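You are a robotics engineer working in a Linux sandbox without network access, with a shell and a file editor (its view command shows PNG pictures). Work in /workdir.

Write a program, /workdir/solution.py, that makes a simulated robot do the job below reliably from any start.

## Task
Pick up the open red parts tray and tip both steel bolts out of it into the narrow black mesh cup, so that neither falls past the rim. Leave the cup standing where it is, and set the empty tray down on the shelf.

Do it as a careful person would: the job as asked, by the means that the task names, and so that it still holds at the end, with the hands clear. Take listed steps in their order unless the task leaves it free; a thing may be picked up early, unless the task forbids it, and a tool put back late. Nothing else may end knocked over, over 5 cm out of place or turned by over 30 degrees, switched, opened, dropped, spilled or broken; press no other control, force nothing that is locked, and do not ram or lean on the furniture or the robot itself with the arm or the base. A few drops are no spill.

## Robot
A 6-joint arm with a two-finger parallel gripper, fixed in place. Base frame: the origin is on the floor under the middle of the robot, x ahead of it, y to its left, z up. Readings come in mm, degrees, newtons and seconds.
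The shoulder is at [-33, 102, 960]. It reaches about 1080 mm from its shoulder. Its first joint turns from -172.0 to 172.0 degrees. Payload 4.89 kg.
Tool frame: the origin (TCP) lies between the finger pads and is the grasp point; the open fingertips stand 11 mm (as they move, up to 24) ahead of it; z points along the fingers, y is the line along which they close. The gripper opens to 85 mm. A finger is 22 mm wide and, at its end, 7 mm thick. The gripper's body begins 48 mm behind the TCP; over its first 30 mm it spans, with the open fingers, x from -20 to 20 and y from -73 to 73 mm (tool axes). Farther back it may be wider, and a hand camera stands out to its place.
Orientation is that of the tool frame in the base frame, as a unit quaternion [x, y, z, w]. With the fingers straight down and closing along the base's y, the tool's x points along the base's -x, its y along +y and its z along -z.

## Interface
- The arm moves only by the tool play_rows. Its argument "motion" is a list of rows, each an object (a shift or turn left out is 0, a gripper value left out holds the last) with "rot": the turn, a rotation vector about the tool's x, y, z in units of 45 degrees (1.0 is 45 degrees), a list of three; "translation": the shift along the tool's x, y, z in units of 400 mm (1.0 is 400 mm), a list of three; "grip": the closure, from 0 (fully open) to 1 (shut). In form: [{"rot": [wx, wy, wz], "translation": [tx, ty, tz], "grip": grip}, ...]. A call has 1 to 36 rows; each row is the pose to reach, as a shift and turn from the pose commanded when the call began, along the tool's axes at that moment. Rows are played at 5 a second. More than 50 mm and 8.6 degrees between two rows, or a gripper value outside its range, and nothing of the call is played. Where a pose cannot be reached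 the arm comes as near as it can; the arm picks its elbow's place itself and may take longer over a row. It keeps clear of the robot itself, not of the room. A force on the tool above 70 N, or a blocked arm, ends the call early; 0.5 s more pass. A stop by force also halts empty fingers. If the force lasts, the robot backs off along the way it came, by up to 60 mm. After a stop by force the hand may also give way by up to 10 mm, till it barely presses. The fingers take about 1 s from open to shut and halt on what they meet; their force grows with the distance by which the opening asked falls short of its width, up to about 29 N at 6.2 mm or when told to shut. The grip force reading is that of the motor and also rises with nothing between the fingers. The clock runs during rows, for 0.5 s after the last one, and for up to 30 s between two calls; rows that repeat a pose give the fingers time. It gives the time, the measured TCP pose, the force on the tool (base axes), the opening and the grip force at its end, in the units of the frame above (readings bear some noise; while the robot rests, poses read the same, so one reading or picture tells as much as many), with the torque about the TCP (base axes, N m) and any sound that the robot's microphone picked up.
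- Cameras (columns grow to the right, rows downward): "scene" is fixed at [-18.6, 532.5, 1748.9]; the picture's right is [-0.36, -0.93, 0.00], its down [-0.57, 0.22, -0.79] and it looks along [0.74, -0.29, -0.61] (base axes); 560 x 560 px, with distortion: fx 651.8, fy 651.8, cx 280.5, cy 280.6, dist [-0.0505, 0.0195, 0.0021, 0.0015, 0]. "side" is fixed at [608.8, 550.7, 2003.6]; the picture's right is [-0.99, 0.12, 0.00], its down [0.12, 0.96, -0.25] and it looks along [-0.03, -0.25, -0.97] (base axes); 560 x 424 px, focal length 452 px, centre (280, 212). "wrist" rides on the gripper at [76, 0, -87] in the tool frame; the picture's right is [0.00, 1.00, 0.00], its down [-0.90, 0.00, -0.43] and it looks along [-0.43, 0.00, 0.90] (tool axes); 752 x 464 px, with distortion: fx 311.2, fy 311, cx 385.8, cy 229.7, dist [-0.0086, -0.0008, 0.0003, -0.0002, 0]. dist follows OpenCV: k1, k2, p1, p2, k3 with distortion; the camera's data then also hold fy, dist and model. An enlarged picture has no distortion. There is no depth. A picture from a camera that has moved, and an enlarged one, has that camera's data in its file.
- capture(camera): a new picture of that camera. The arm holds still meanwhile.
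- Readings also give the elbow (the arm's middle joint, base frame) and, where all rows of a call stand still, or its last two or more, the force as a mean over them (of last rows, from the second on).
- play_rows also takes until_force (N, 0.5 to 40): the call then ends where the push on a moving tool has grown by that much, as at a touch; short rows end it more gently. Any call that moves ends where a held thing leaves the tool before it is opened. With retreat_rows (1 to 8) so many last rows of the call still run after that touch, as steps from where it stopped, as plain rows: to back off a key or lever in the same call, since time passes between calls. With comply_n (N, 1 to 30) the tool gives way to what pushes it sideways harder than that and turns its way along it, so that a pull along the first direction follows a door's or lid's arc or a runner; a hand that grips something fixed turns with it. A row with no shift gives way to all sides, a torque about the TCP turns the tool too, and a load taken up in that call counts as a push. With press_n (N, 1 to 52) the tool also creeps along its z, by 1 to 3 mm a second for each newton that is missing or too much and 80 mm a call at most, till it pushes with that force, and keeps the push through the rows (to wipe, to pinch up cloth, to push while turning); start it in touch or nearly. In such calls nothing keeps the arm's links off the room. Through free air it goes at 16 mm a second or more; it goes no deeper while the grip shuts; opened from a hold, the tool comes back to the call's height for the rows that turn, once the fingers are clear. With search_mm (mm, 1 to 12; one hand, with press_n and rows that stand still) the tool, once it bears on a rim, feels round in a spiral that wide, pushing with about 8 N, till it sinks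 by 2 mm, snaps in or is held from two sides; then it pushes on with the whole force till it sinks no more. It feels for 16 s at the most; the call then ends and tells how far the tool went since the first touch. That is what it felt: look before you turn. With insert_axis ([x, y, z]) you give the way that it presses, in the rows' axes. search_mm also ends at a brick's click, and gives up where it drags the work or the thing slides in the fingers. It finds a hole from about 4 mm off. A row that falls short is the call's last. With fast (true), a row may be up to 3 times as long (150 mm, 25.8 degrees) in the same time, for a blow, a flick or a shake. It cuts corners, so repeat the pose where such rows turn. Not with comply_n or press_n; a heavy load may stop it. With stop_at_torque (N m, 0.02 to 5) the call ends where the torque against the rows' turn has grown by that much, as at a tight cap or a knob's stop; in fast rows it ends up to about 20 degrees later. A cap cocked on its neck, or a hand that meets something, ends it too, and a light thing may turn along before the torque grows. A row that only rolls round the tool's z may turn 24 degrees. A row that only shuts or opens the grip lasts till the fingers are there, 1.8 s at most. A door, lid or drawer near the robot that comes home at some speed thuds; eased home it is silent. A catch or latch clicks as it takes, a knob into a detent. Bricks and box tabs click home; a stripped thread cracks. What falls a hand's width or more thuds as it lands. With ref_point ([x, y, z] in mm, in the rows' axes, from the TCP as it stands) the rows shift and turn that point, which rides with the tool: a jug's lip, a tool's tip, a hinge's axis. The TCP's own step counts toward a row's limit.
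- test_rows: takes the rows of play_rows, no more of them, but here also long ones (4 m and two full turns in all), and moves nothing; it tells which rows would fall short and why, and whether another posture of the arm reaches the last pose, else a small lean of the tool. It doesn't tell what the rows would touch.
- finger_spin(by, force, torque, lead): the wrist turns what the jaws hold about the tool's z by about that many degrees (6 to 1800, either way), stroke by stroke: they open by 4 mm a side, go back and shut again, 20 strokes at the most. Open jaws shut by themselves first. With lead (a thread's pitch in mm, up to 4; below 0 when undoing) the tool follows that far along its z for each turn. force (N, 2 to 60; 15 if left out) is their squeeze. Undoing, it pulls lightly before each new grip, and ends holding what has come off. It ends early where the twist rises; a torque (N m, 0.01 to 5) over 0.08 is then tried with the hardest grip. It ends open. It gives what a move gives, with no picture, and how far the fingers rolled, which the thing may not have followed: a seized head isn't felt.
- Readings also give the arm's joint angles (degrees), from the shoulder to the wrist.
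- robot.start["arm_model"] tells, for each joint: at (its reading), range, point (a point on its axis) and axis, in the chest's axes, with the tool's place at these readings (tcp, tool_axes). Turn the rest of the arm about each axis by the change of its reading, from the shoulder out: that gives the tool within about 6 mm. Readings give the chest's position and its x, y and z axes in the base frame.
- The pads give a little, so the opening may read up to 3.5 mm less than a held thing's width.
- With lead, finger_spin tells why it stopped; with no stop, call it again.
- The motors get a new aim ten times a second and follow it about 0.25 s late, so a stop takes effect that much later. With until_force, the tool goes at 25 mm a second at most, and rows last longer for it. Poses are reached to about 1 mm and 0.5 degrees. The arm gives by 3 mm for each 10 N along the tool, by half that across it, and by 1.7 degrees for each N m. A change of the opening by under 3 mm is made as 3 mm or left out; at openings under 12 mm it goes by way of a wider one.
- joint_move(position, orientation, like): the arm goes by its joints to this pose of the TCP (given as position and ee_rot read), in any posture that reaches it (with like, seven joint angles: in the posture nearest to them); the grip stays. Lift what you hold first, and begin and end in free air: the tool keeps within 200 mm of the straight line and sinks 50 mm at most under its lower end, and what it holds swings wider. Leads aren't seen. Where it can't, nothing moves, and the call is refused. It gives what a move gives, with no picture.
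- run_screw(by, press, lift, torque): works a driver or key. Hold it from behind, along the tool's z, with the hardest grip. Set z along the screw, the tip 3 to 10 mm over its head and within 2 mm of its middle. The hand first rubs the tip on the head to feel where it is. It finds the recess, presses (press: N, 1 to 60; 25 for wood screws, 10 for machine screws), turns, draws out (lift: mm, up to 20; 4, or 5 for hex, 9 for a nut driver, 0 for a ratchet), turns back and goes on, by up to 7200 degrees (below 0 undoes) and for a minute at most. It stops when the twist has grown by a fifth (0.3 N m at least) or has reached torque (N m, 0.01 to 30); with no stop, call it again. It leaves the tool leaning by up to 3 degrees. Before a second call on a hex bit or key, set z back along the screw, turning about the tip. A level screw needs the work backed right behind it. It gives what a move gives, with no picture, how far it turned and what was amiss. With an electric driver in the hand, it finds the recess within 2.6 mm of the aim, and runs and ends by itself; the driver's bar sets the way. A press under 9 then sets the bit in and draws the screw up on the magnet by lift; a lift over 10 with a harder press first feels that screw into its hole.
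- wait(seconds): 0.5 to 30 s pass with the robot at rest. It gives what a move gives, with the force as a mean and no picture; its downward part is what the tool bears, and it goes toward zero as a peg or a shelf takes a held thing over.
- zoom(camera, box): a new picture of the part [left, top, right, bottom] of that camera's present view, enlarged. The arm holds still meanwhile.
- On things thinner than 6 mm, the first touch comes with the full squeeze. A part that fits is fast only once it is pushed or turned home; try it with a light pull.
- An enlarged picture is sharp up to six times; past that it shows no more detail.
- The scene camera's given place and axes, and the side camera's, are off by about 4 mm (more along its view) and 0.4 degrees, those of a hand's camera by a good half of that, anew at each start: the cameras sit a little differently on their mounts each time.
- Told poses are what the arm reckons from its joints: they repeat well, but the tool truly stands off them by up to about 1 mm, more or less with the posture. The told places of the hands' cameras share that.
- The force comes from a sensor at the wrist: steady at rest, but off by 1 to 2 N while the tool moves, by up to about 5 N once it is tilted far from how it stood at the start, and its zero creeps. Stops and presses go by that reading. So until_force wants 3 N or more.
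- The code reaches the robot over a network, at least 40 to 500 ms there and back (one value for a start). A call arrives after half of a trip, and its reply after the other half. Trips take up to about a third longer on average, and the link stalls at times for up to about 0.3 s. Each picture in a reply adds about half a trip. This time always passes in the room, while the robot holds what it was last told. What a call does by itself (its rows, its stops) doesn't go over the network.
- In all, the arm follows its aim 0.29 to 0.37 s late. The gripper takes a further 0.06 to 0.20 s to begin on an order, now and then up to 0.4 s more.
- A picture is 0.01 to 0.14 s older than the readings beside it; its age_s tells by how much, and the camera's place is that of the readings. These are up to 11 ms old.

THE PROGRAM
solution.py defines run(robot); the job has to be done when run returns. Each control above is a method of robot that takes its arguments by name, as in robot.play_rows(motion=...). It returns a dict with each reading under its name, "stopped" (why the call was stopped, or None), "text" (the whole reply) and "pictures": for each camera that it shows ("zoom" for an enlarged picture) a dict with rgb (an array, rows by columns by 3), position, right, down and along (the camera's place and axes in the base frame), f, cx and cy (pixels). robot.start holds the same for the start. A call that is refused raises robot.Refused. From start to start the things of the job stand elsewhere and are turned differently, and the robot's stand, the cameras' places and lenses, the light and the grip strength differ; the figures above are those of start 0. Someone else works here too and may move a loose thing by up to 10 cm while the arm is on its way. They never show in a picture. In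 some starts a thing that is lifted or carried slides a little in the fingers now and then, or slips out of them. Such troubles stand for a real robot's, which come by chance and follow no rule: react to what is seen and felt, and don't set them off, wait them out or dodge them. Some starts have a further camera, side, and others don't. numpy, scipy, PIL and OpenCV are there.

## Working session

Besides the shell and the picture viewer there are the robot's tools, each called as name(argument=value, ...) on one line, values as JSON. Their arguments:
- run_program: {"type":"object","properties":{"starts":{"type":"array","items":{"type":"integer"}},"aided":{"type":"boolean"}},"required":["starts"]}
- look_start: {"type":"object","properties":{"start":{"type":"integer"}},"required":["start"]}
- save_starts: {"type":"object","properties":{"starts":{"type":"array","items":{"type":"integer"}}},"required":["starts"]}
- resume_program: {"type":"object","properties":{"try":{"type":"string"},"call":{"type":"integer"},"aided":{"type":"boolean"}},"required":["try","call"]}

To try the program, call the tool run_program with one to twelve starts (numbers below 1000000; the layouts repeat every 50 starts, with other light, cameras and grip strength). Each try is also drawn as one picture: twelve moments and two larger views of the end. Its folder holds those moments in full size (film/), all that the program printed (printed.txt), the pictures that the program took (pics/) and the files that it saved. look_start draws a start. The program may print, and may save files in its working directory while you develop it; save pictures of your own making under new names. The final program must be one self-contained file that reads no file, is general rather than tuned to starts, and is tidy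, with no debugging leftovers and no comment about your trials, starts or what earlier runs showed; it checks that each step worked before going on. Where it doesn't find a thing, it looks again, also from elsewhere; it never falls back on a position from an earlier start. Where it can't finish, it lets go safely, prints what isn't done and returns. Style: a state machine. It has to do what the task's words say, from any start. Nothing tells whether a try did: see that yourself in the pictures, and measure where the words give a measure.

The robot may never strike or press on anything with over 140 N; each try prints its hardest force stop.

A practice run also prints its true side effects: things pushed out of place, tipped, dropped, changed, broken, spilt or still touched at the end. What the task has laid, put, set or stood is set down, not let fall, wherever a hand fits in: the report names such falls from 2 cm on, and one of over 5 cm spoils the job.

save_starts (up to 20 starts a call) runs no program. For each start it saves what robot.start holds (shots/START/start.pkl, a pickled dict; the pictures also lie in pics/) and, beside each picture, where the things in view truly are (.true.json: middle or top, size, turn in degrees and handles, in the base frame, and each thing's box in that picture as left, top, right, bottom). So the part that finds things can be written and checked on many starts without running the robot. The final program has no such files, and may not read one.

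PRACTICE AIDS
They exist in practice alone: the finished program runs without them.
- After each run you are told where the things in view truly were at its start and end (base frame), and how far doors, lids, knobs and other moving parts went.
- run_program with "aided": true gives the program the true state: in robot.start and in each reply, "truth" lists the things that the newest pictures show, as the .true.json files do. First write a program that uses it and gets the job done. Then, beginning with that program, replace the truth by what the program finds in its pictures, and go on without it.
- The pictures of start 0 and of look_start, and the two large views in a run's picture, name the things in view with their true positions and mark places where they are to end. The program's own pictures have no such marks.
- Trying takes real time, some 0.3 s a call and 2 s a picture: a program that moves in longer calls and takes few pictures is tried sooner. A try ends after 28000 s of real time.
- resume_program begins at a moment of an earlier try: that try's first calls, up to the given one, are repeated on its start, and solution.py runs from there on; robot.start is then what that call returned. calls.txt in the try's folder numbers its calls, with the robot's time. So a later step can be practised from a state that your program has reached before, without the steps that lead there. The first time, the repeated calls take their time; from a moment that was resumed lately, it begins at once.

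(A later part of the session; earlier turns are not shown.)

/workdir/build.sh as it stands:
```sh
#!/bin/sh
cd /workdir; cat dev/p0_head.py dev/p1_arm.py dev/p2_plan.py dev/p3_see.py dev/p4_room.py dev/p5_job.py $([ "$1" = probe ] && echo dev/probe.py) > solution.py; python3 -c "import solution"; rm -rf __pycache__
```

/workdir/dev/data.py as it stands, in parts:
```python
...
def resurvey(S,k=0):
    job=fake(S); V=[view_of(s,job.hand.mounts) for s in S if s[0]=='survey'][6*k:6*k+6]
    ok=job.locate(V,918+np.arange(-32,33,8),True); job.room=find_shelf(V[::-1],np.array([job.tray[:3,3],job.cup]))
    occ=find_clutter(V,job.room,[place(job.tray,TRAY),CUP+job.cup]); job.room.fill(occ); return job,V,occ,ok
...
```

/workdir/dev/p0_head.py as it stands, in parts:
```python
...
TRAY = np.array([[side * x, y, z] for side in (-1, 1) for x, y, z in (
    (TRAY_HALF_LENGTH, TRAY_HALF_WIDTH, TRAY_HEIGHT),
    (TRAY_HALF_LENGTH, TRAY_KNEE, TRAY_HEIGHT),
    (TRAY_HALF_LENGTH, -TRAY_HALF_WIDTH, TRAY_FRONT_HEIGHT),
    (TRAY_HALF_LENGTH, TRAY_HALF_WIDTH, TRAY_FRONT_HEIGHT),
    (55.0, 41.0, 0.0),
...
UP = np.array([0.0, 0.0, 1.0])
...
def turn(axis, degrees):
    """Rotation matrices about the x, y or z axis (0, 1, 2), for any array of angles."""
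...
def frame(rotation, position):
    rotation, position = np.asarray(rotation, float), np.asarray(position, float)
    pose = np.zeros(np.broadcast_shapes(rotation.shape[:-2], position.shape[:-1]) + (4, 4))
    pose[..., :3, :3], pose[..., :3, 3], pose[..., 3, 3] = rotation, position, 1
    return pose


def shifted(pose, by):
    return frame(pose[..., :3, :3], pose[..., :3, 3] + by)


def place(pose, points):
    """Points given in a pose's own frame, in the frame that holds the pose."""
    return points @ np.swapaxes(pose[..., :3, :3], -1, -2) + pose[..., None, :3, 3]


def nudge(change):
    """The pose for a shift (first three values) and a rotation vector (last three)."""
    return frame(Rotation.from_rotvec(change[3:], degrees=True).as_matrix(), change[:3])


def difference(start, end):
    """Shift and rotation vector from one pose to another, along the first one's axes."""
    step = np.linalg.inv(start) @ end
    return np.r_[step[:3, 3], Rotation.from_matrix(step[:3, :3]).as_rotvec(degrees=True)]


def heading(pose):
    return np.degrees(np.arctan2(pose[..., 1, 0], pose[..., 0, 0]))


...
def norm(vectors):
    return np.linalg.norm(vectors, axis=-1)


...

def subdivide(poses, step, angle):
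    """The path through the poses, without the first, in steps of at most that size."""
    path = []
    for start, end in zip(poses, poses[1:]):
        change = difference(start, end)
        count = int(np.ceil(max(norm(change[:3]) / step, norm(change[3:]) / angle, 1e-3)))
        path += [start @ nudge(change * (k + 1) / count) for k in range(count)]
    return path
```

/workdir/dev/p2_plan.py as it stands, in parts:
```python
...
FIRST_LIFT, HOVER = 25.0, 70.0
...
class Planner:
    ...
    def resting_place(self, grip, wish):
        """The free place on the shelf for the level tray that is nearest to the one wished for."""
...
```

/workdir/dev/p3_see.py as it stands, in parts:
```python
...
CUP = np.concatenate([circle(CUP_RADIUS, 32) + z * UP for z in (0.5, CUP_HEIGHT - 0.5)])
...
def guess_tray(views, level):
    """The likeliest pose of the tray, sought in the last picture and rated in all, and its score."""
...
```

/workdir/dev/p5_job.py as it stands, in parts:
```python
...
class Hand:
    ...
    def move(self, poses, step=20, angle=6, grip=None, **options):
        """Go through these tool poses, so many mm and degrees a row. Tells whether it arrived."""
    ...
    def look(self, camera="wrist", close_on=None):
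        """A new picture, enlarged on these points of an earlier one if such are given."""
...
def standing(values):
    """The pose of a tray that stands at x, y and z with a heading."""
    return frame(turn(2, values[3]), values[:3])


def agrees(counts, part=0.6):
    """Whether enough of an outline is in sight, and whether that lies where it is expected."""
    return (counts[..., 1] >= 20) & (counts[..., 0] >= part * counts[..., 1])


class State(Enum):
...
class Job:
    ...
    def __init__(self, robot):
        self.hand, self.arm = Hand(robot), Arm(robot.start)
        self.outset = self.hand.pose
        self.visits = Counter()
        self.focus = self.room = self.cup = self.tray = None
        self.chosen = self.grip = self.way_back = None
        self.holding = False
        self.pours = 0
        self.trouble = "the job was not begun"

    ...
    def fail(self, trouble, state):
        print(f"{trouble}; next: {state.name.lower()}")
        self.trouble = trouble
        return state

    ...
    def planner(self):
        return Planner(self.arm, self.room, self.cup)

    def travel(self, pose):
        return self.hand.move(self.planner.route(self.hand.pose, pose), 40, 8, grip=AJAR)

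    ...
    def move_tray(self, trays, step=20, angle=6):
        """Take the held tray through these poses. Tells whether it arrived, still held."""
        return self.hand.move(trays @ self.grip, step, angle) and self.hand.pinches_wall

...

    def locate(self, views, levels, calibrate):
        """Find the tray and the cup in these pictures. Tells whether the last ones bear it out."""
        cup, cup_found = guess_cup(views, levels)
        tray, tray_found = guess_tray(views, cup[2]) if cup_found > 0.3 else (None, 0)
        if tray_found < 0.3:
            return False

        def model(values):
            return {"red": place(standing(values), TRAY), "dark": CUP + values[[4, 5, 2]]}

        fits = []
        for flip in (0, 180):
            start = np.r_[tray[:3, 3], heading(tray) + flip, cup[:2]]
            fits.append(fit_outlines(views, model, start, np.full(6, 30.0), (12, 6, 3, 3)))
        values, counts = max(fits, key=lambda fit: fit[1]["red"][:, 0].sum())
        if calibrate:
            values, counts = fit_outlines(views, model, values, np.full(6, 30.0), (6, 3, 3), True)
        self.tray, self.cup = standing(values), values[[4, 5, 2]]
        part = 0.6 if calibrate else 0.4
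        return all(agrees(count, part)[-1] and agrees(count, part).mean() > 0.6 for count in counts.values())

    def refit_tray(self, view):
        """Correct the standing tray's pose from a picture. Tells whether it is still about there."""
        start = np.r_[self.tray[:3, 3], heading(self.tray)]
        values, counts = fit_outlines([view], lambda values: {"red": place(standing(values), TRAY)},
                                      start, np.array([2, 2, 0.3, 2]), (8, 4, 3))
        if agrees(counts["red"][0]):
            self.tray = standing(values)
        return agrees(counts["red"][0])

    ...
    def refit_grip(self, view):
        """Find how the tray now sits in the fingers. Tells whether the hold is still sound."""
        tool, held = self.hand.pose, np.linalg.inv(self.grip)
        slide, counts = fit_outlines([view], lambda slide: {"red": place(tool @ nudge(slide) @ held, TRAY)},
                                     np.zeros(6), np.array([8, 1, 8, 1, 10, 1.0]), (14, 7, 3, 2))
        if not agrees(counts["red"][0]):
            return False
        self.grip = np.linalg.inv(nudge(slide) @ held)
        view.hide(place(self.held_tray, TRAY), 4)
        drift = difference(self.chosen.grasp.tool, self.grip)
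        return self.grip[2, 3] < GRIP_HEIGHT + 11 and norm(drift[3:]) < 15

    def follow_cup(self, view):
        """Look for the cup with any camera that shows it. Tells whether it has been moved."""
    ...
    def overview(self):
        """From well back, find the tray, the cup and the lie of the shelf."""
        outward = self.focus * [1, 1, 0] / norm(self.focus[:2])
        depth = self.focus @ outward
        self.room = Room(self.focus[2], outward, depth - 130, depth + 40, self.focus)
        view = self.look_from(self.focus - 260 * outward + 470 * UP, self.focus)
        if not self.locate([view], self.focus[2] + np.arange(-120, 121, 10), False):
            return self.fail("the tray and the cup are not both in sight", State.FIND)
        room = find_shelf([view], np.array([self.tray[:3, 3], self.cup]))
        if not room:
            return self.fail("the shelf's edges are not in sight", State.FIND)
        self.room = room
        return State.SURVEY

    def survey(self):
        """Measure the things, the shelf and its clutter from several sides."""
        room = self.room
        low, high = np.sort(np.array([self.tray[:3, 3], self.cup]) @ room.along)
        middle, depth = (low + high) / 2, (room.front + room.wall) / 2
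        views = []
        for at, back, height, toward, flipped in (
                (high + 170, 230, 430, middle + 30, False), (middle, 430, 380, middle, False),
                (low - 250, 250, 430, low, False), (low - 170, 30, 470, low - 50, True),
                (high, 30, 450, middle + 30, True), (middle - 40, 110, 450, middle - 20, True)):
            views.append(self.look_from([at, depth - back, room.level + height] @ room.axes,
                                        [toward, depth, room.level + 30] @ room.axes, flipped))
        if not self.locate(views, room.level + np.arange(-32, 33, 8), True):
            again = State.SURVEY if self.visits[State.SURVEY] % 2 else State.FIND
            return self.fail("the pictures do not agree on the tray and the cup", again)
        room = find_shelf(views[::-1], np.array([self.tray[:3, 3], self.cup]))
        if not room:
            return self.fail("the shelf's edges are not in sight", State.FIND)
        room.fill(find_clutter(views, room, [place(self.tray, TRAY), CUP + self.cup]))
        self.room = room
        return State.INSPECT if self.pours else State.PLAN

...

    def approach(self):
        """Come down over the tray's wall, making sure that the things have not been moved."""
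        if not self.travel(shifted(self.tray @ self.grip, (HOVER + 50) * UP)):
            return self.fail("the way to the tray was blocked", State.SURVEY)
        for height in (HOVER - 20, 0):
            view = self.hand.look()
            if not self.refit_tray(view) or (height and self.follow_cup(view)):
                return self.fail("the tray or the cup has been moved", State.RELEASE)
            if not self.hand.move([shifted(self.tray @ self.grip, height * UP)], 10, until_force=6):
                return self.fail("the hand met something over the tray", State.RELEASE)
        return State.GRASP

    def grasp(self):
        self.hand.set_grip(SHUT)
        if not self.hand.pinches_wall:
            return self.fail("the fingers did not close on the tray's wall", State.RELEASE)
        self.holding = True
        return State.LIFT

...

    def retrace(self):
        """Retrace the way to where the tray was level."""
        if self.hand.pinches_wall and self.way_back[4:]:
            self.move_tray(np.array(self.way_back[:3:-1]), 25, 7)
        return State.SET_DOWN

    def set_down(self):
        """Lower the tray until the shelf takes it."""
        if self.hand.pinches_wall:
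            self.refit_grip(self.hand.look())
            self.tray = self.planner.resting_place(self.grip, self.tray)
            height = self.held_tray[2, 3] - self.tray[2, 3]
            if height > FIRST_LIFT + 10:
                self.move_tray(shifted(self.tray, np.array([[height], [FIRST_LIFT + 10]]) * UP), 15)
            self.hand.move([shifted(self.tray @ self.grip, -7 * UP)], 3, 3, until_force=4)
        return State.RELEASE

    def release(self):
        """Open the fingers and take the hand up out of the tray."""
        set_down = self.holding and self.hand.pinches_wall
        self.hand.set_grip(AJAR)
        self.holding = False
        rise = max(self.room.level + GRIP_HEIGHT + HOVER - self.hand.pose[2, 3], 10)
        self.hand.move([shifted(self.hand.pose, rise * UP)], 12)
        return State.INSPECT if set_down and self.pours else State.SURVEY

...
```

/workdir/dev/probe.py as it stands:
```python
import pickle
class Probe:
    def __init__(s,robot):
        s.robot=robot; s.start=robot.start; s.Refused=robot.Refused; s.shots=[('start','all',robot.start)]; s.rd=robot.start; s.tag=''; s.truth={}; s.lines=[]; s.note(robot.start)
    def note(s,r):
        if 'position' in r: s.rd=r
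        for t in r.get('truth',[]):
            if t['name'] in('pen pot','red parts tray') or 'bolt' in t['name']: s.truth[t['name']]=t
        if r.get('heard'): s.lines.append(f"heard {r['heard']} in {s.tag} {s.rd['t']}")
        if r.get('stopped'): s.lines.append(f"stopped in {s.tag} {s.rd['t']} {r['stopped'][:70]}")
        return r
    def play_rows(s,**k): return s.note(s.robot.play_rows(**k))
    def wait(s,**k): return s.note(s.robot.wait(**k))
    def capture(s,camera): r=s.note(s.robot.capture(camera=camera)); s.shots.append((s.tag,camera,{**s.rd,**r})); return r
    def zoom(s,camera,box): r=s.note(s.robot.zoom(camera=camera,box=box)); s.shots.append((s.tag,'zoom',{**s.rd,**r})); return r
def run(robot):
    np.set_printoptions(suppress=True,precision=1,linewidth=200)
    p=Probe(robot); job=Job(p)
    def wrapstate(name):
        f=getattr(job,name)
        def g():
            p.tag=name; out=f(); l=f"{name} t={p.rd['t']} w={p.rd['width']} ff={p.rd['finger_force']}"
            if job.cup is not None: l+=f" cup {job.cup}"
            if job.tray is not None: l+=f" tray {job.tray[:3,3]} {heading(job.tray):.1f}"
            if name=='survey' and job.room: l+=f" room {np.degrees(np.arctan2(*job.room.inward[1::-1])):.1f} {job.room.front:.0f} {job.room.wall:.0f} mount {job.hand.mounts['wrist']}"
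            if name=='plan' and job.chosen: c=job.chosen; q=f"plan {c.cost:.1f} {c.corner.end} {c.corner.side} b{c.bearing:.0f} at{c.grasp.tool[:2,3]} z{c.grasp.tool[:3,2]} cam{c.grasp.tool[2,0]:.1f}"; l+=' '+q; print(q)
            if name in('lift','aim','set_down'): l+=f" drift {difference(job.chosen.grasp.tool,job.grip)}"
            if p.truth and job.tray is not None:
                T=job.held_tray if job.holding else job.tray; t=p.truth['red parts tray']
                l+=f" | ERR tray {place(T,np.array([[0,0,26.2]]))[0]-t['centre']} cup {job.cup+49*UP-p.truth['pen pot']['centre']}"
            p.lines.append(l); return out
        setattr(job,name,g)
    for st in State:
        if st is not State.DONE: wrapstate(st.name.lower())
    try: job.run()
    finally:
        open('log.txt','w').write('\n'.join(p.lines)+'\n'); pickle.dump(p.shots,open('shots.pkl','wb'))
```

View /tmp/t.png

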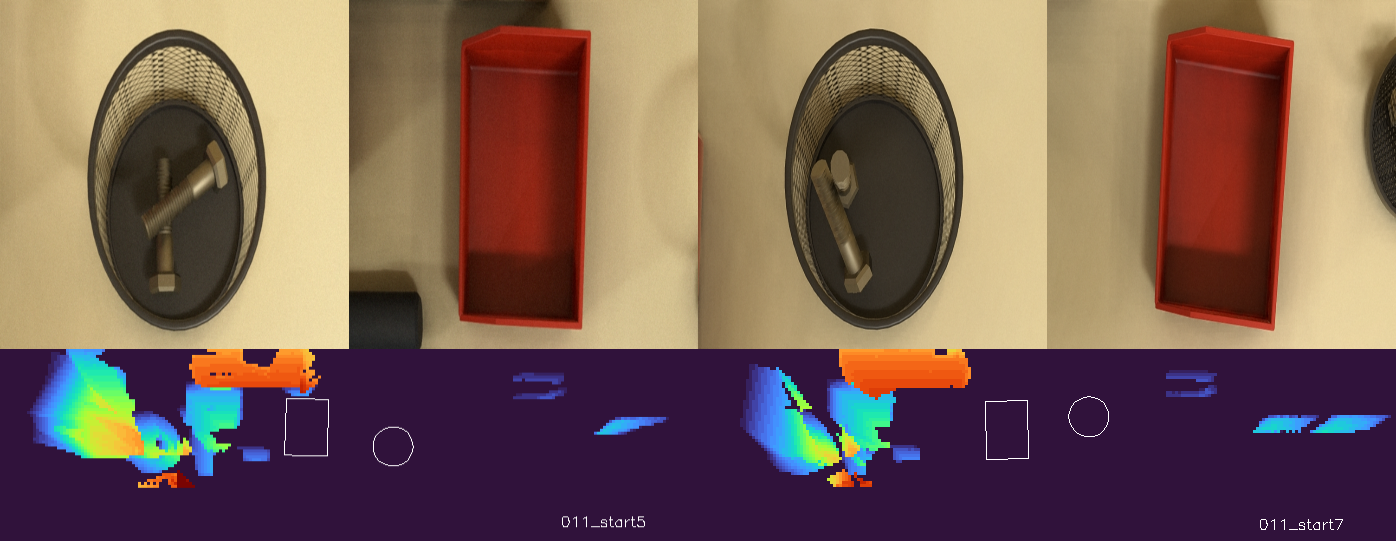

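```bash
cd /workdir; python3 - <<'E'
s=open('dev/p0_head.py').read()
a=s.index("def subdivide")
s=s[:a]+'''def subdivide(poses, step, angle):
    """The path through the poses, without the first, in steps of at most that size."""
    def steps(start, end):
        change = difference(start, end)
        return max(norm(change[:3]) / step, norm(change[3:]) / angle, 1e-3)

    path = [poses[0]]
    for end, after in zip(poses[1:], [*poses[2:], None]):
        start = path[-1]
        if after is None or steps(start, end) + steps(end, after) > 1:
            count = int(np.ceil(steps(start, end)))
            path += [start @ nudge(difference(start, end) * (k + 1) / count) for k in range(count)]
    return path[1:]
'''
open('dev/p0_head.py','w').write(s)

s=open('dev/p5_job.py').read()
a=s.index("    def locate(self"); b=s.index("    def refit_tray")
s=s[:a]+'''    def fit_both(self, views, tray, reaches, calibrate):
        """Fit the tray, the cup and the shelf's height. Gives how well the outlines agree."""
        values, counts = fit_outlines(
            views, lambda values: {"red": place(standing(values), TRAY), "dark": CUP + values[[4, 5, 2]]},
            np.r_[tray[:3, 3], heading(tray), self.cup[:2]], np.full(6, 30.0), reaches, calibrate)
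        self.tray, self.cup = standing(values), values[[4, 5, 2]]
        return counts

    def locate(self, views, levels):
        """Find the tray and the cup. Tells whether most pictures, and the last, bear it out."""
        cup, cup_found = guess_cup(views, levels)
        tray, tray_found = guess_tray(views, cup[2]) if cup_found > 0.3 else (None, 0)
        if tray_found < 0.3:
            return False
        fits = []
        for flip in (0, 180):
            self.cup = cup
            counts = self.fit_both(views, tray @ frame(turn(2, flip), [0, 0, 0]), (12, 6, 3), False)
            fits.append((counts["red"][:, 0].sum(), self.tray, self.cup))
        _, tray, self.cup = max(fits, key=lambda fit: fit[0])
        counts = self.fit_both(views, tray, (6, 3, 3), len(views) > 1)
        verdicts = [agrees(count, 0.6 if len(views) > 1 else 0.4) for count in counts.values()]
        return all(verdict[-1] and verdict.mean() > 0.6 for verdict in verdicts)

'''+s[b:]
s=s.replace("np.arange(-120, 121, 10), False)","np.arange(-120, 121, 10))").replace("np.arange(-32, 33, 8), True)","np.arange(-32, 33, 8))")
s=s.replace("        self.room = room\n        return State.INSPECT","        self.room, self.views = room, views\n        return State.INSPECT")
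s=s.replace("self.chosen = self.grip = self.way_back = None","self.views = self.chosen = self.grip = self.way_back = None")
s=s.replace("(14, 7, 3, 2))","(20, 10, 5, 3, 2))")
a=s.index("    def approach(self"); b=s.index("    def grasp(self")
s=s[:a]+'''    def approach(self):
        """Come down over the tray's wall, making sure that the things have not been moved."""
        if not self.travel(shifted(self.tray @ self.grip, (HOVER + 50) * UP)):
            return self.fail("the way to the tray was blocked", State.SURVEY)
        for height in (HOVER - 20, 0, None):
            view = self.hand.look()
            if not self.refit_tray(view) or (height and self.follow_cup(view)):
                return self.fail("the tray or the cup has been moved", State.RELEASE)
            self.views.append(view)
            if height is not None and not self.hand.move(
                    [shifted(self.tray @ self.grip, height * UP)], 10, until_force=6):
                return self.fail("the hand met something over the tray", State.RELEASE)
        if not self.pours:
            self.fit_both(self.views, self.tray, (5, 3, 2), True)
        return State.GRASP

'''+s[b:]
a=s.index("    def retrace(self"); b=s.index("    def release(self")
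s=s[:a]+'''    def retrace(self):
        """Carry the tray back the way it came, or aside from there if the cup has taken its place."""
        home, self.tray = self.tray, self.planner.resting_place(self.grip, self.tray)
        path = self.way_back[::-1]
        if self.tray is not home and len(path) > 4:
            heights = np.array([[path[-5][2, 3] - self.tray[2, 3]], [FIRST_LIFT]])
            path[-4:] = shifted(self.tray, heights * UP)
        if self.hand.pinches_wall and not self.move_tray(np.array(path), 25, 7):
            return self.fail("the tray slipped or met something on the way back", State.SET_DOWN)
        return State.SET_DOWN

    def set_down(self):
        """Lower the tray until the shelf takes it."""
        if self.hand.pinches_wall:
            self.refit_grip(self.hand.look())
            self.hand.move([shifted(self.tray @ self.grip, height * UP) for height in (14, -7)],
                           3, 3, until_force=4)
        return State.RELEASE

'''+s[b:]
open('dev/p5_job.py','w').write(s)
s=open('dev/data.py').read()
s=s.replace("np.arange(-32,33,8),True)","np.arange(-32,33,8))")
open('dev/data.py','w').write(s)
s=open('dev/probe.py').read()
s=s.replace("    for st in State:\n","""    for name in ('refit_tray','refit_cup','refit_grip','follow_cup'):
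        def w(f,name):
            def g(v):
                out=f(v); p.lines.append(f'   {name} {out} {LAST[0]}'); return out
            return g
        setattr(job,name,w(getattr(job,name),name))
    for st in State:
""").replace("class Probe:","""LAST=[None]; _fit=fit_outlines; _gc=guess_cup
def fit_outlines(*a):
    out=_fit(*a); LAST[0]=[c[0].tolist() for c in out[1].values()]; return out
def guess_cup(*a):
    out=_gc(*a); LAST[0]=(a[0][0].camera,round(float(out[1]),2)); return out
class Probe:""")
open('dev/probe.py','w').write(s)
E
./build.sh probe
```

```text
(no output)
```

run_program(starts=[11,13,14,16,19,57], aided=true)

```text
start 11: the program ran to its end; ended at 87 s after 44 calls; force stops 0; side effects: none; picture: runs/012_start11/film.png
truly, at the start (base frame, mm): red parts tray middle [695.0, 404.0, 944.0], turned -99.0 degrees; pen pot middle [905.0, 289.0, 967.0], turned 152.0 degrees; medium hex bolt middle [696.0, 404.0, 929.0], turned -102.0 degrees; short hex bolt middle [685.0, 372.0, 929.0], turned 75.0 degrees
truly, at the end (base frame, mm): red parts tray middle [695.0, 404.0, 944.0], turned -99.0 degrees; pen pot middle [903.0, 291.0, 967.0], turned 152.0 degrees; medium hex bolt middle [886.0, 281.0, 947.0], turned -138.0 degrees; short hex bolt middle [911.0, 294.0, 929.0], turned -18.0 degrees; rivet set box middle [602.0, 607.0, 1018.0], turned -45.0 degrees; bit case snap lid middle [494.0, 615.0, 969.0], turned to -0.0 degrees (shut 0.0, open 100.0); short hammer middle [458.0, 518.0, 935.0], turned -45.0 degrees; hand wheel middle [559.0, 219.0, 835.0], turned to 0.0 degrees (shut 0.0, open 360.0); red bit case middle [496.0, 617.0, 941.0], turned -45.0 degrees
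truly, parts that move: bit case snap lid turns from 0 (shut) to 100 (open) degrees: -0 at the start, -0 to -0 on the way, -0 at the end; hand wheel turns from 0 (shut) to 360 (open) degrees: 0 at the start, 0 to 0 on the way, 0 at the end
plan 0.9 -1 -1 b140 at[ 0.  41.1] z[-0.8  0.  -0.6] cam0.8
Done: the tray stands empty on the shelf and the cup is in its place.

start 13: the program ran to its end; ended at 103 s after 43 calls; force stops 0; side effects: none; picture: runs/012_start13/film.png
truly, at the start (base frame, mm): red parts tray middle [666.0, 445.0, 944.0], turned 73.0 degrees; pen pot middle [750.0, 301.0, 967.0], turned 94.0 degrees; medium hex bolt middle [665.0, 446.0, 929.0], turned 70.0 degrees; short hex bolt middle [681.0, 476.0, 929.0], turned -114.0 degrees
truly, at the end (base frame, mm): red parts tray middle [667.0, 446.0, 944.0], turned 73.0 degrees; pen pot middle [750.0, 298.0, 967.0], turned 94.0 degrees; medium hex bolt middle [743.0, 311.0, 929.0], turned 142.0 degrees; short hex bolt middle [746.0, 305.0, 938.0], turned 108.0 degrees; rivet set box middle [637.0, 642.0, 1018.0], turned -45.0 degrees; short hammer middle [494.0, 553.0, 935.0], turned -45.0 degrees; bit case snap lid middle [530.0, 650.0, 969.0], turned to -0.0 degrees (shut 0.0, open 100.0); red bit case middle [531.0, 652.0, 941.0], turned -45.0 degrees; hand wheel middle [594.0, 255.0, 835.0], turned to 0.0 degrees (shut 0.0, open 360.0)
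truly, parts that move: bit case snap lid turns from 0 (shut) to 100 (open) degrees: -0 at the start, -0 to -0 on the way, -0 at the end; hand wheel turns from 0 (shut) to 360 (open) degrees: 0 at the start, 0 to 0 on the way, 0 at the end
plan 0.4 1 -1 b280 at[-56.2   9. ] z[-0.  -0.3 -1. ] cam-0.3
Done: the tray stands empty on the shelf and the cup is in its place.

start 14: the program ran to its end; ended at 146 s after 61 calls; force stops 0; side effects: none; picture: runs/012_start14/film.png
truly, at the start (base frame, mm): red parts tray middle [652.0, 407.0, 944.0], turned 105.0 degrees; pen pot middle [831.0, 239.0, 967.0], turned 117.0 degrees; medium hex bolt middle [651.0, 407.0, 929.0], turned 102.0 degrees; short hex bolt middle [649.0, 440.0, 929.0], turned -82.0 degrees
truly, at the end (base frame, mm): red parts tray middle [651.0, 406.0, 944.0], turned 105.0 degrees; pen pot middle [833.0, 235.0, 967.0], turned 118.0 degrees; medium hex bolt middle [832.0, 238.0, 938.0], turned -122.0 degrees; short hex bolt middle [841.0, 233.0, 929.0], turned 155.0 degrees; hand wheel middle [558.0, 290.0, 835.0], turned to 0.0 degrees (shut 0.0, open 360.0); rivet set box middle [602.0, 678.0, 1018.0], turned -45.0 degrees; short hammer middle [458.0, 588.0, 935.0], turned -45.0 degrees; bit case snap lid middle [494.0, 686.0, 969.0], turned to -0.0 degrees (shut 0.0, open 100.0)
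truly, parts that move: bit case snap lid turns from 0 (shut) to 100 (open) degrees: -0 at the start, -0 to -0 on the way, -0 at the end; hand wheel turns from 0 (shut) to 360 (open) degrees: 0 at the start, 0 to 0 on the way, 0 at the end
plan 0.7 -1 -1 b260 at[56.2  2. ] z[-0.  -0.8 -0.6] cam-0.8
the tray or the cup has been moved; next: release
plan 0.7 -1 -1 b260 at[56.2  2. ] z[-0.  -0.8 -0.6] cam-0.8
Done: the tray stands empty on the shelf and the cup is in its place.

start 16: the program ran to its end; ended at 126 s after 46 calls; force stops 0; side effects: none; picture: runs/012_start16/film.png
truly, at the start (base frame, mm): red parts tray middle [840.0, 481.0, 944.0], turned 42.0 degrees; pen pot middle [889.0, 326.0, 967.0], turned -127.0 degrees; medium hex bolt middle [839.0, 482.0, 929.0], turned 39.0 degrees; short hex bolt middle [868.0, 500.0, 929.0], turned -144.0 degrees
truly, at the end (base frame, mm): red parts tray middle [840.0, 480.0, 944.0], turned 42.0 degrees; pen pot middle [887.0, 324.0, 967.0], turned -125.0 degrees; medium hex bolt middle [900.0, 330.0, 929.0], turned 11.0 degrees; short hex bolt middle [884.0, 309.0, 945.0], turned 156.0 degrees; rivet set box middle [672.0, 678.0, 1018.0], turned -45.0 degrees; bit case snap lid middle [565.0, 686.0, 969.0], turned to -0.0 degrees (shut 0.0, open 100.0); hand wheel middle [629.0, 290.0, 835.0], turned to 0.0 degrees (shut 0.0, open 360.0); short hammer middle [529.0, 588.0, 935.0], turned -45.0 degrees; red bit case middle [566.0, 687.0, 941.0], turned -45.0 degrees
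truly, parts that move: bit case snap lid turns from 0 (shut) to 100 (open) degrees: -0 at the start, -0 to -0 on the way, -0 at the end; hand wheel turns from 0 (shut) to 360 (open) degrees: 0 at the start, 0 to 0 on the way, 0 at the end
plan 1.7 1 -1 b190 at[ 0.  41.1] z[ 0.8  0.  -0.6] cam-0.8
Done: the tray stands empty on the shelf and the cup is in its place.

start 19: the program ran to its end; ended at 110 s after 46 calls; force stops 0; side effects: none; picture: runs/012_start19/film.png
truly, at the start (base frame, mm): red parts tray middle [691.0, 468.0, 944.0], turned -42.0 degrees; pen pot middle [907.0, 243.0, 967.0], turned 42.0 degrees; medium hex bolt middle [692.0, 469.0, 929.0], turned -45.0 degrees; short hex bolt middle [712.0, 442.0, 929.0], turned 132.0 degrees
truly, at the end (base frame, mm): red parts tray middle [691.0, 468.0, 944.0], turned -42.0 degrees; pen pot middle [907.0, 243.0, 967.0], turned 41.0 degrees; medium hex bolt middle [905.0, 224.0, 934.0], turned -78.0 degrees; short hex bolt middle [914.0, 251.0, 929.0], turned 168.0 degrees; rivet set box middle [673.0, 607.0, 1018.0], turned -45.0 degrees; bit case snap lid middle [565.0, 615.0, 969.0], turned to -0.0 degrees (shut 0.0, open 100.0); short hammer middle [529.0, 518.0, 935.0], turned -45.0 degrees; red bit case middle [566.0, 617.0, 941.0], turned -45.0 degrees; long measuring tape middle [424.0, 644.0, 950.0], turned 35.0 degrees; hand wheel middle [629.0, 219.0, 835.0], turned to 0.0 degrees (shut 0.0, open 360.0)
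truly, parts that move: bit case snap lid turns from 0 (shut) to 100 (open) degrees: -0 at the start, -0 to -0 on the way, -0 at the end; hand wheel turns from 0 (shut) to 360 (open) degrees: 0 at the start, 0 to 0 on the way, 0 at the end
plan 0.2 -1 1 b120 at[56.2  7. ] z[ 0.   0.8 -0.6] cam0.8
Done: the tray stands empty on the shelf and the cup is in its place.

start 57: the program ran to its end; ended at 98 s after 42 calls; force stops 0; side effects: none; picture: runs/012_start57/film.png
truly, at the start (base frame, mm): red parts tray middle [700.0, 417.0, 944.0], turned -134.0 degrees; pen pot middle [834.0, 320.0, 967.0], turned -148.0 degrees; medium hex bolt middle [701.0, 416.0, 929.0], turned -137.0 degrees; short hex bolt middle [673.0, 397.0, 929.0], turned 39.0 degrees
truly, at the end (base frame, mm): red parts tray middle [700.0, 418.0, 944.0], turned -134.0 degrees; pen pot middle [832.0, 322.0, 967.0], turned -147.0 degrees; medium hex bolt middle [845.0, 324.0, 937.0], turned 147.0 degrees; short hex bolt middle [833.0, 311.0, 930.0], turned 130.0 degrees; rivet set box middle [637.0, 642.0, 1018.0], turned -45.0 degrees; hand wheel middle [594.0, 255.0, 835.0], turned to 0.0 degrees (shut 0.0, open 360.0); short hammer middle [494.0, 553.0, 935.0], turned -45.0 degrees; bit case snap lid middle [530.0, 650.0, 969.0], turned to -0.0 degrees (shut 0.0, open 100.0); red bit case middle [531.0, 652.0, 941.0], turned -45.0 degrees
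truly, parts that move: bit case snap lid turns from 0 (shut) to 100 (open) degrees: -0 at the start, -0 to -0 on the way, -0 at the end; hand wheel turns from 0 (shut) to 360 (open) degrees: 0 at the start, 0 to 0 on the way, 0 at the end
plan 0.3 -1 -1 b130 at[ 0.  41.1] z[-0.8  0.  -0.6] cam0.8
Done: the tray stands empty on the shelf and the cup is in its place.
```

```bash
cd /workdir; ls; ls dev; cat build.sh; cat /tmp/lg.sh; wc -l dev/p*.py; ls tries 2>/dev/null | tail -30
```

```text
build.sh
dev
pics
runs
shots
solution.py
start0
data.py
dip.py
env.py
exp1.py
exp2.py
exp3.py
fitshape.py
p0_head.py
p1_arm.py
p2_plan.py
p3_see.py
p4_room.py
p5_job.py
plandbg.py
planrand.py
plantest.py
probe.py
rig.py
truthroom.py
#!/bin/sh
cd /workdir; cat dev/p0_head.py dev/p1_arm.py dev/p2_plan.py dev/p3_see.py dev/p4_room.py dev/p5_job.py $([ "$1" = probe ] && echo dev/probe.py) > solution.py; python3 -c "import solution"; rm -rf __pycache__
for r in "$@"; do echo $r; sed -E 's/ cup \[[^]]*\] tray \[[^]]*\] [-0-9.]+//; s/  +/ /g' /workdir/runs/$r/log.txt | cut -c1-190; done
  103 dev/p0_head.py
  112 dev/p1_arm.py
  241 dev/p2_plan.py
  220 dev/p3_see.py
   78 dev/p4_room.py
  384 dev/p5_job.py
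   26 dev/plandbg.py
   21 dev/planrand.py
   18 dev/plantest.py
   50 dev/probe.py
 1253 total
```

```bash
cd /workdir; cat dev/p0_head.py dev/p1_arm.py
```

```text
"""Tip two bolts out of a red parts tray into a mesh cup, then set the tray down.

Lengths are in mm and angles in degrees. Poses are 4 x 4 matrices in the base frame.
The tray's own frame has its origin under the middle of its floor, x along its length,
y toward its high back wall and z up.
"""
import itertools
from collections import Counter
from dataclasses import dataclass
from enum import Enum

import cv2
import numpy as np
from scipy import ndimage
from scipy.optimize import least_squares
from scipy.spatial import ConvexHull
from scipy.spatial.transform import Rotation

# The things of the job.
TRAY_HALF_LENGTH, TRAY_HALF_WIDTH, TRAY_HEIGHT = 57.5, 42.4, 52.4
TRAY_FRONT_HEIGHT, TRAY_KNEE, TRAY_WALL = 29.5, -14.7, 2.5
TRAY = np.array([[side * x, y, z] for side in (-1, 1) for x, y, z in (
    (TRAY_HALF_LENGTH, TRAY_HALF_WIDTH, TRAY_HEIGHT),
    (TRAY_HALF_LENGTH, TRAY_KNEE, TRAY_HEIGHT),
    (TRAY_HALF_LENGTH, -TRAY_HALF_WIDTH, TRAY_FRONT_HEIGHT),
    (TRAY_HALF_LENGTH, TRAY_HALF_WIDTH, TRAY_FRONT_HEIGHT),
    (55.0, 41.0, 0.0),
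    (55.0, -40.7, 0.0))])
TRAY_FACES = np.unique(ConvexHull(TRAY).equations.round(4), axis=0)
CUP_RADIUS, CUP_MOUTH, CUP_HEIGHT = 40.0, 36.0, 98.0
UP = np.array([0.0, 0.0, 1.0])


# ---------------------------------------------------------------- geometry

def turn(axis, degrees):
    """Rotation matrices about the x, y or z axis (0, 1, 2), for any array of angles."""
    angle = np.radians(np.asarray(degrees, float))
    i, j = (axis + 1) % 3, (axis + 2) % 3
    matrix = np.zeros(angle.shape + (3, 3))
    matrix[..., axis, axis] = 1
    matrix[..., i, i] = matrix[..., j, j] = np.cos(angle)
    matrix[..., j, i], matrix[..., i, j] = np.sin(angle), -np.sin(angle)
    return matrix


def frame(rotation, position):
    rotation, position = np.asarray(rotation, float), np.asarray(position, float)
    pose = np.zeros(np.broadcast_shapes(rotation.shape[:-2], position.shape[:-1]) + (4, 4))
    pose[..., :3, :3], pose[..., :3, 3], pose[..., 3, 3] = rotation, position, 1
    return pose


def shifted(pose, by):
    return frame(pose[..., :3, :3], pose[..., :3, 3] + by)


def place(pose, points):
    """Points given in a pose's own frame, in the frame that holds the pose."""
    return points @ np.swapaxes(pose[..., :3, :3], -1, -2) + pose[..., None, :3, 3]


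def nudge(change):
    """The pose for a shift (first three values) and a rotation vector (last three)."""
    return frame(Rotation.from_rotvec(change[3:], degrees=True).as_matrix(), change[:3])


def difference(start, end):
    """Shift and rotation vector from one pose to another, along the first one's axes."""
    step = np.linalg.inv(start) @ end
    return np.r_[step[:3, 3], Rotation.from_matrix(step[:3, :3]).as_rotvec(degrees=True)]


def heading(pose):
    return np.degrees(np.arctan2(pose[..., 1, 0], pose[..., 0, 0]))


def wrap(degrees):
    return (degrees + 180) % 360 - 180


def norm(vectors):
    return np.linalg.norm(vectors, axis=-1)


def circle(radius, count):
    angle = np.arange(count) * 2 * np.pi / count
    return radius * np.stack([np.cos(angle), np.sin(angle), 0 * angle], 1)


def subdivide(poses, step, angle):
    """The path through the poses, without the first, in steps of at most that size."""
    def steps(start, end):
        change = difference(start, end)
        return max(norm(change[:3]) / step, norm(change[3:]) / angle, 1e-3)

    path = [poses[0]]
    for end, after in zip(poses[1:], [*poses[2:], None]):
        start = path[-1]
        if after is None or steps(start, end) + steps(end, after) > 1:
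            count = int(np.ceil(steps(start, end)))
            path += [start @ nudge(difference(start, end) * (k + 1) / count) for k in range(count)]
    return path[1:]

# ---------------------------------------------------------------- the arm and the room

# Balls (x, y, z, radius) that wrap the nearly shut hand, its camera and the last link.
HAND = np.array(
    [[sx * x, sy * y, z, r] for sx in (-1, 1) for sy in (-1, 1) for x, y, z, r in (
        (5, 16, 17, 8), (5, 16, -2, 9), (5, 35, -17, 11), (7, 46, -38, 12), (6, 55, -58, 14))]
    + [[0, 0, -58, 24], [80, 0, -93, 24], [52, 0, -108, 20], [-47, 0, -96, 25], [-40, 0, -170, 20]]
    + [[0, 0, z, 43] for z in (-105, -140, -180, -220, -265)], float)
LINK_RADIUS = 50.0


class Arm:
    """Closed-form kinematics of the arm with its elbow up, from the robot's own model."""

    def __init__(self, start):
        model, used = start["arm_model"], [0, 1, 3, 4, 5, 6]
        axes, origin = np.array(start["chest axes"]), np.array(start["chest position"])
        points = np.array(model["point"])[used] @ axes + origin
        across, out = np.array(model["axis"])[[1, 5]] @ axes
        self.limits = np.array(model["range"])[used]
        self.base = points[0]
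        self.upper, self.fore = (norm(np.cross(points[k + 1] - points[k], across)) for k in (1, 2))
        self.offset = (points[4] - points[0]) @ across
        self.wrist = (points[4] - points[5]) @ out
        tcp = np.array(model["tcp"]) @ axes + origin
        self.hand = norm(np.cross(tcp - points[4], out))

    def solve(self, tool):
        """Joint angles, spare reach, and points on the wrist and forearm for tool poses."""
        x, z = tool[..., :3, 0], tool[..., :3, 2]
        centre = tool[..., :3, 3] - self.hand * z - self.base
        q1 = np.arctan2(centre[..., 1], centre[..., 0]) - np.arcsin(
            self.offset / np.maximum(norm(centre[..., :2]), self.offset))
        radial = np.stack([np.cos(q1), np.sin(q1), 0 * q1], -1)
        across = np.cross(UP, radial)
        q5 = np.arccos(np.clip((z * across).sum(-1), -1, 1))
        out = np.cross(z, across) / np.maximum(np.sin(q5), 1e-6)[..., None]
        knuckle = centre - self.wrist * out
        r, h = (knuckle * radial).sum(-1), knuckle[..., 2]
        span = np.hypot(r, h)
        q3 = np.arccos(np.clip(
            (span ** 2 - self.upper ** 2 - self.fore ** 2) / (2 * self.upper * self.fore), -1, 1))
        q2 = np.arctan2(r, h) - np.arctan2(
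            self.fore * np.sin(q3), self.upper + self.fore * np.cos(q3))
        q4 = q2 + q3 + np.pi / 2 - np.arctan2((out * radial).sum(-1), out[..., 2])
        q4 = (q4 + np.radians(76)) % (2 * np.pi) - np.radians(76)
        q6 = np.arctan2(-(x * np.cross(z, out)).sum(-1), -(x * out).sum(-1))
        elbow = self.upper * (np.sin(q2)[..., None] * radial + np.cos(q2)[..., None] * UP)
        forearm_end = knuckle - self.offset * across
        links = [centre - 50 * out, knuckle - 20 * out, knuckle - 70 * across,
                 forearm_end - 15 * across]
        links += [forearm_end + part * (elbow - forearm_end) for part in (0.15, 0.3, 0.5)]
        return (np.degrees(np.stack([q1, q2, q3, q4, q5, q6], -1)),
                self.upper + self.fore - span, np.stack(links, -2) + self.base)

    def pose(self, joints):
        q1, q2, q3, q4, q5, q6 = np.moveaxis(np.asarray(joints, float), -1, 0)
        swing = turn(2, q1)
        upper, fore, last = (swing @ turn(1, angle) for angle in (q2, q2 + q3, q2 + q3 - q4))
        rotation = last @ turn(0, 90 - q5) @ turn(1, 180) @ turn(2, q6)
        position = (self.base + self.upper * upper[..., 2] + self.fore * fore[..., 2]
                    + self.offset * swing[..., 1] + self.wrist * last[..., 0]
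                    + self.hand * rotation[..., 2])
        return frame(rotation, position)


class Room:
    """The shelf, the wall behind it and the clutter on it."""

    CELL, TOP = 6.0, 330.0

    def __init__(self, level, inward, front, wall, middle):
        self.level, self.inward, self.front, self.wall = level, inward, front, wall
        self.along = np.cross(inward, UP)
        self.axes = np.array([self.along, inward, UP])
        self.corner = np.array([middle @ self.along - 700, front - 120, level])
        self.shape = (int(1400 / self.CELL), int((wall - front + 120) / self.CELL) + 1,
                      int(self.TOP / self.CELL))
        self.distance = np.full(self.shape, self.TOP)

    def cells(self):
        index = np.stack(np.meshgrid(*map(np.arange, self.shape), indexing="ij"), -1)
        return ((index + 0.5) * self.CELL + self.corner) @ self.axes

    def fill(self, occupied):
        """Take these cells, and all below them, as clutter."""
        solid = np.maximum.accumulate(occupied[..., ::-1], -1)[..., ::-1]
        if solid.any():
            self.distance = (ndimage.distance_transform_edt(~solid) - 0.5) * self.CELL

    def to_clutter(self, points):
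        index = (points @ self.axes.T - self.corner) / self.CELL - 0.5
        inside = np.clip(index, 0, np.array(self.shape) - 1)
        near = ndimage.map_coordinates(self.distance, np.moveaxis(inside, -1, 0), order=1)
        return np.hypot(near, norm(index - inside) * self.CELL)

    def to_wall(self, points):
        return self.wall - points @ self.inward

    def to_surface(self, points):
        """Height over the shelf, or over the space kept for the machine in front of it."""
        ahead = self.front - points @ self.inward
        return points[..., 2] - self.level - np.clip(0.6 * (ahead - 20), 0, 25)


def to_cup(points, cup):
    beside = norm(points[..., :2] - cup[:2]) - CUP_RADIUS
    above = points[..., 2] - cup[2] - CUP_HEIGHT
    return np.hypot(np.maximum(beside, 0), np.maximum(above, 0)) + np.minimum(
        np.maximum(beside, above), 0)
```

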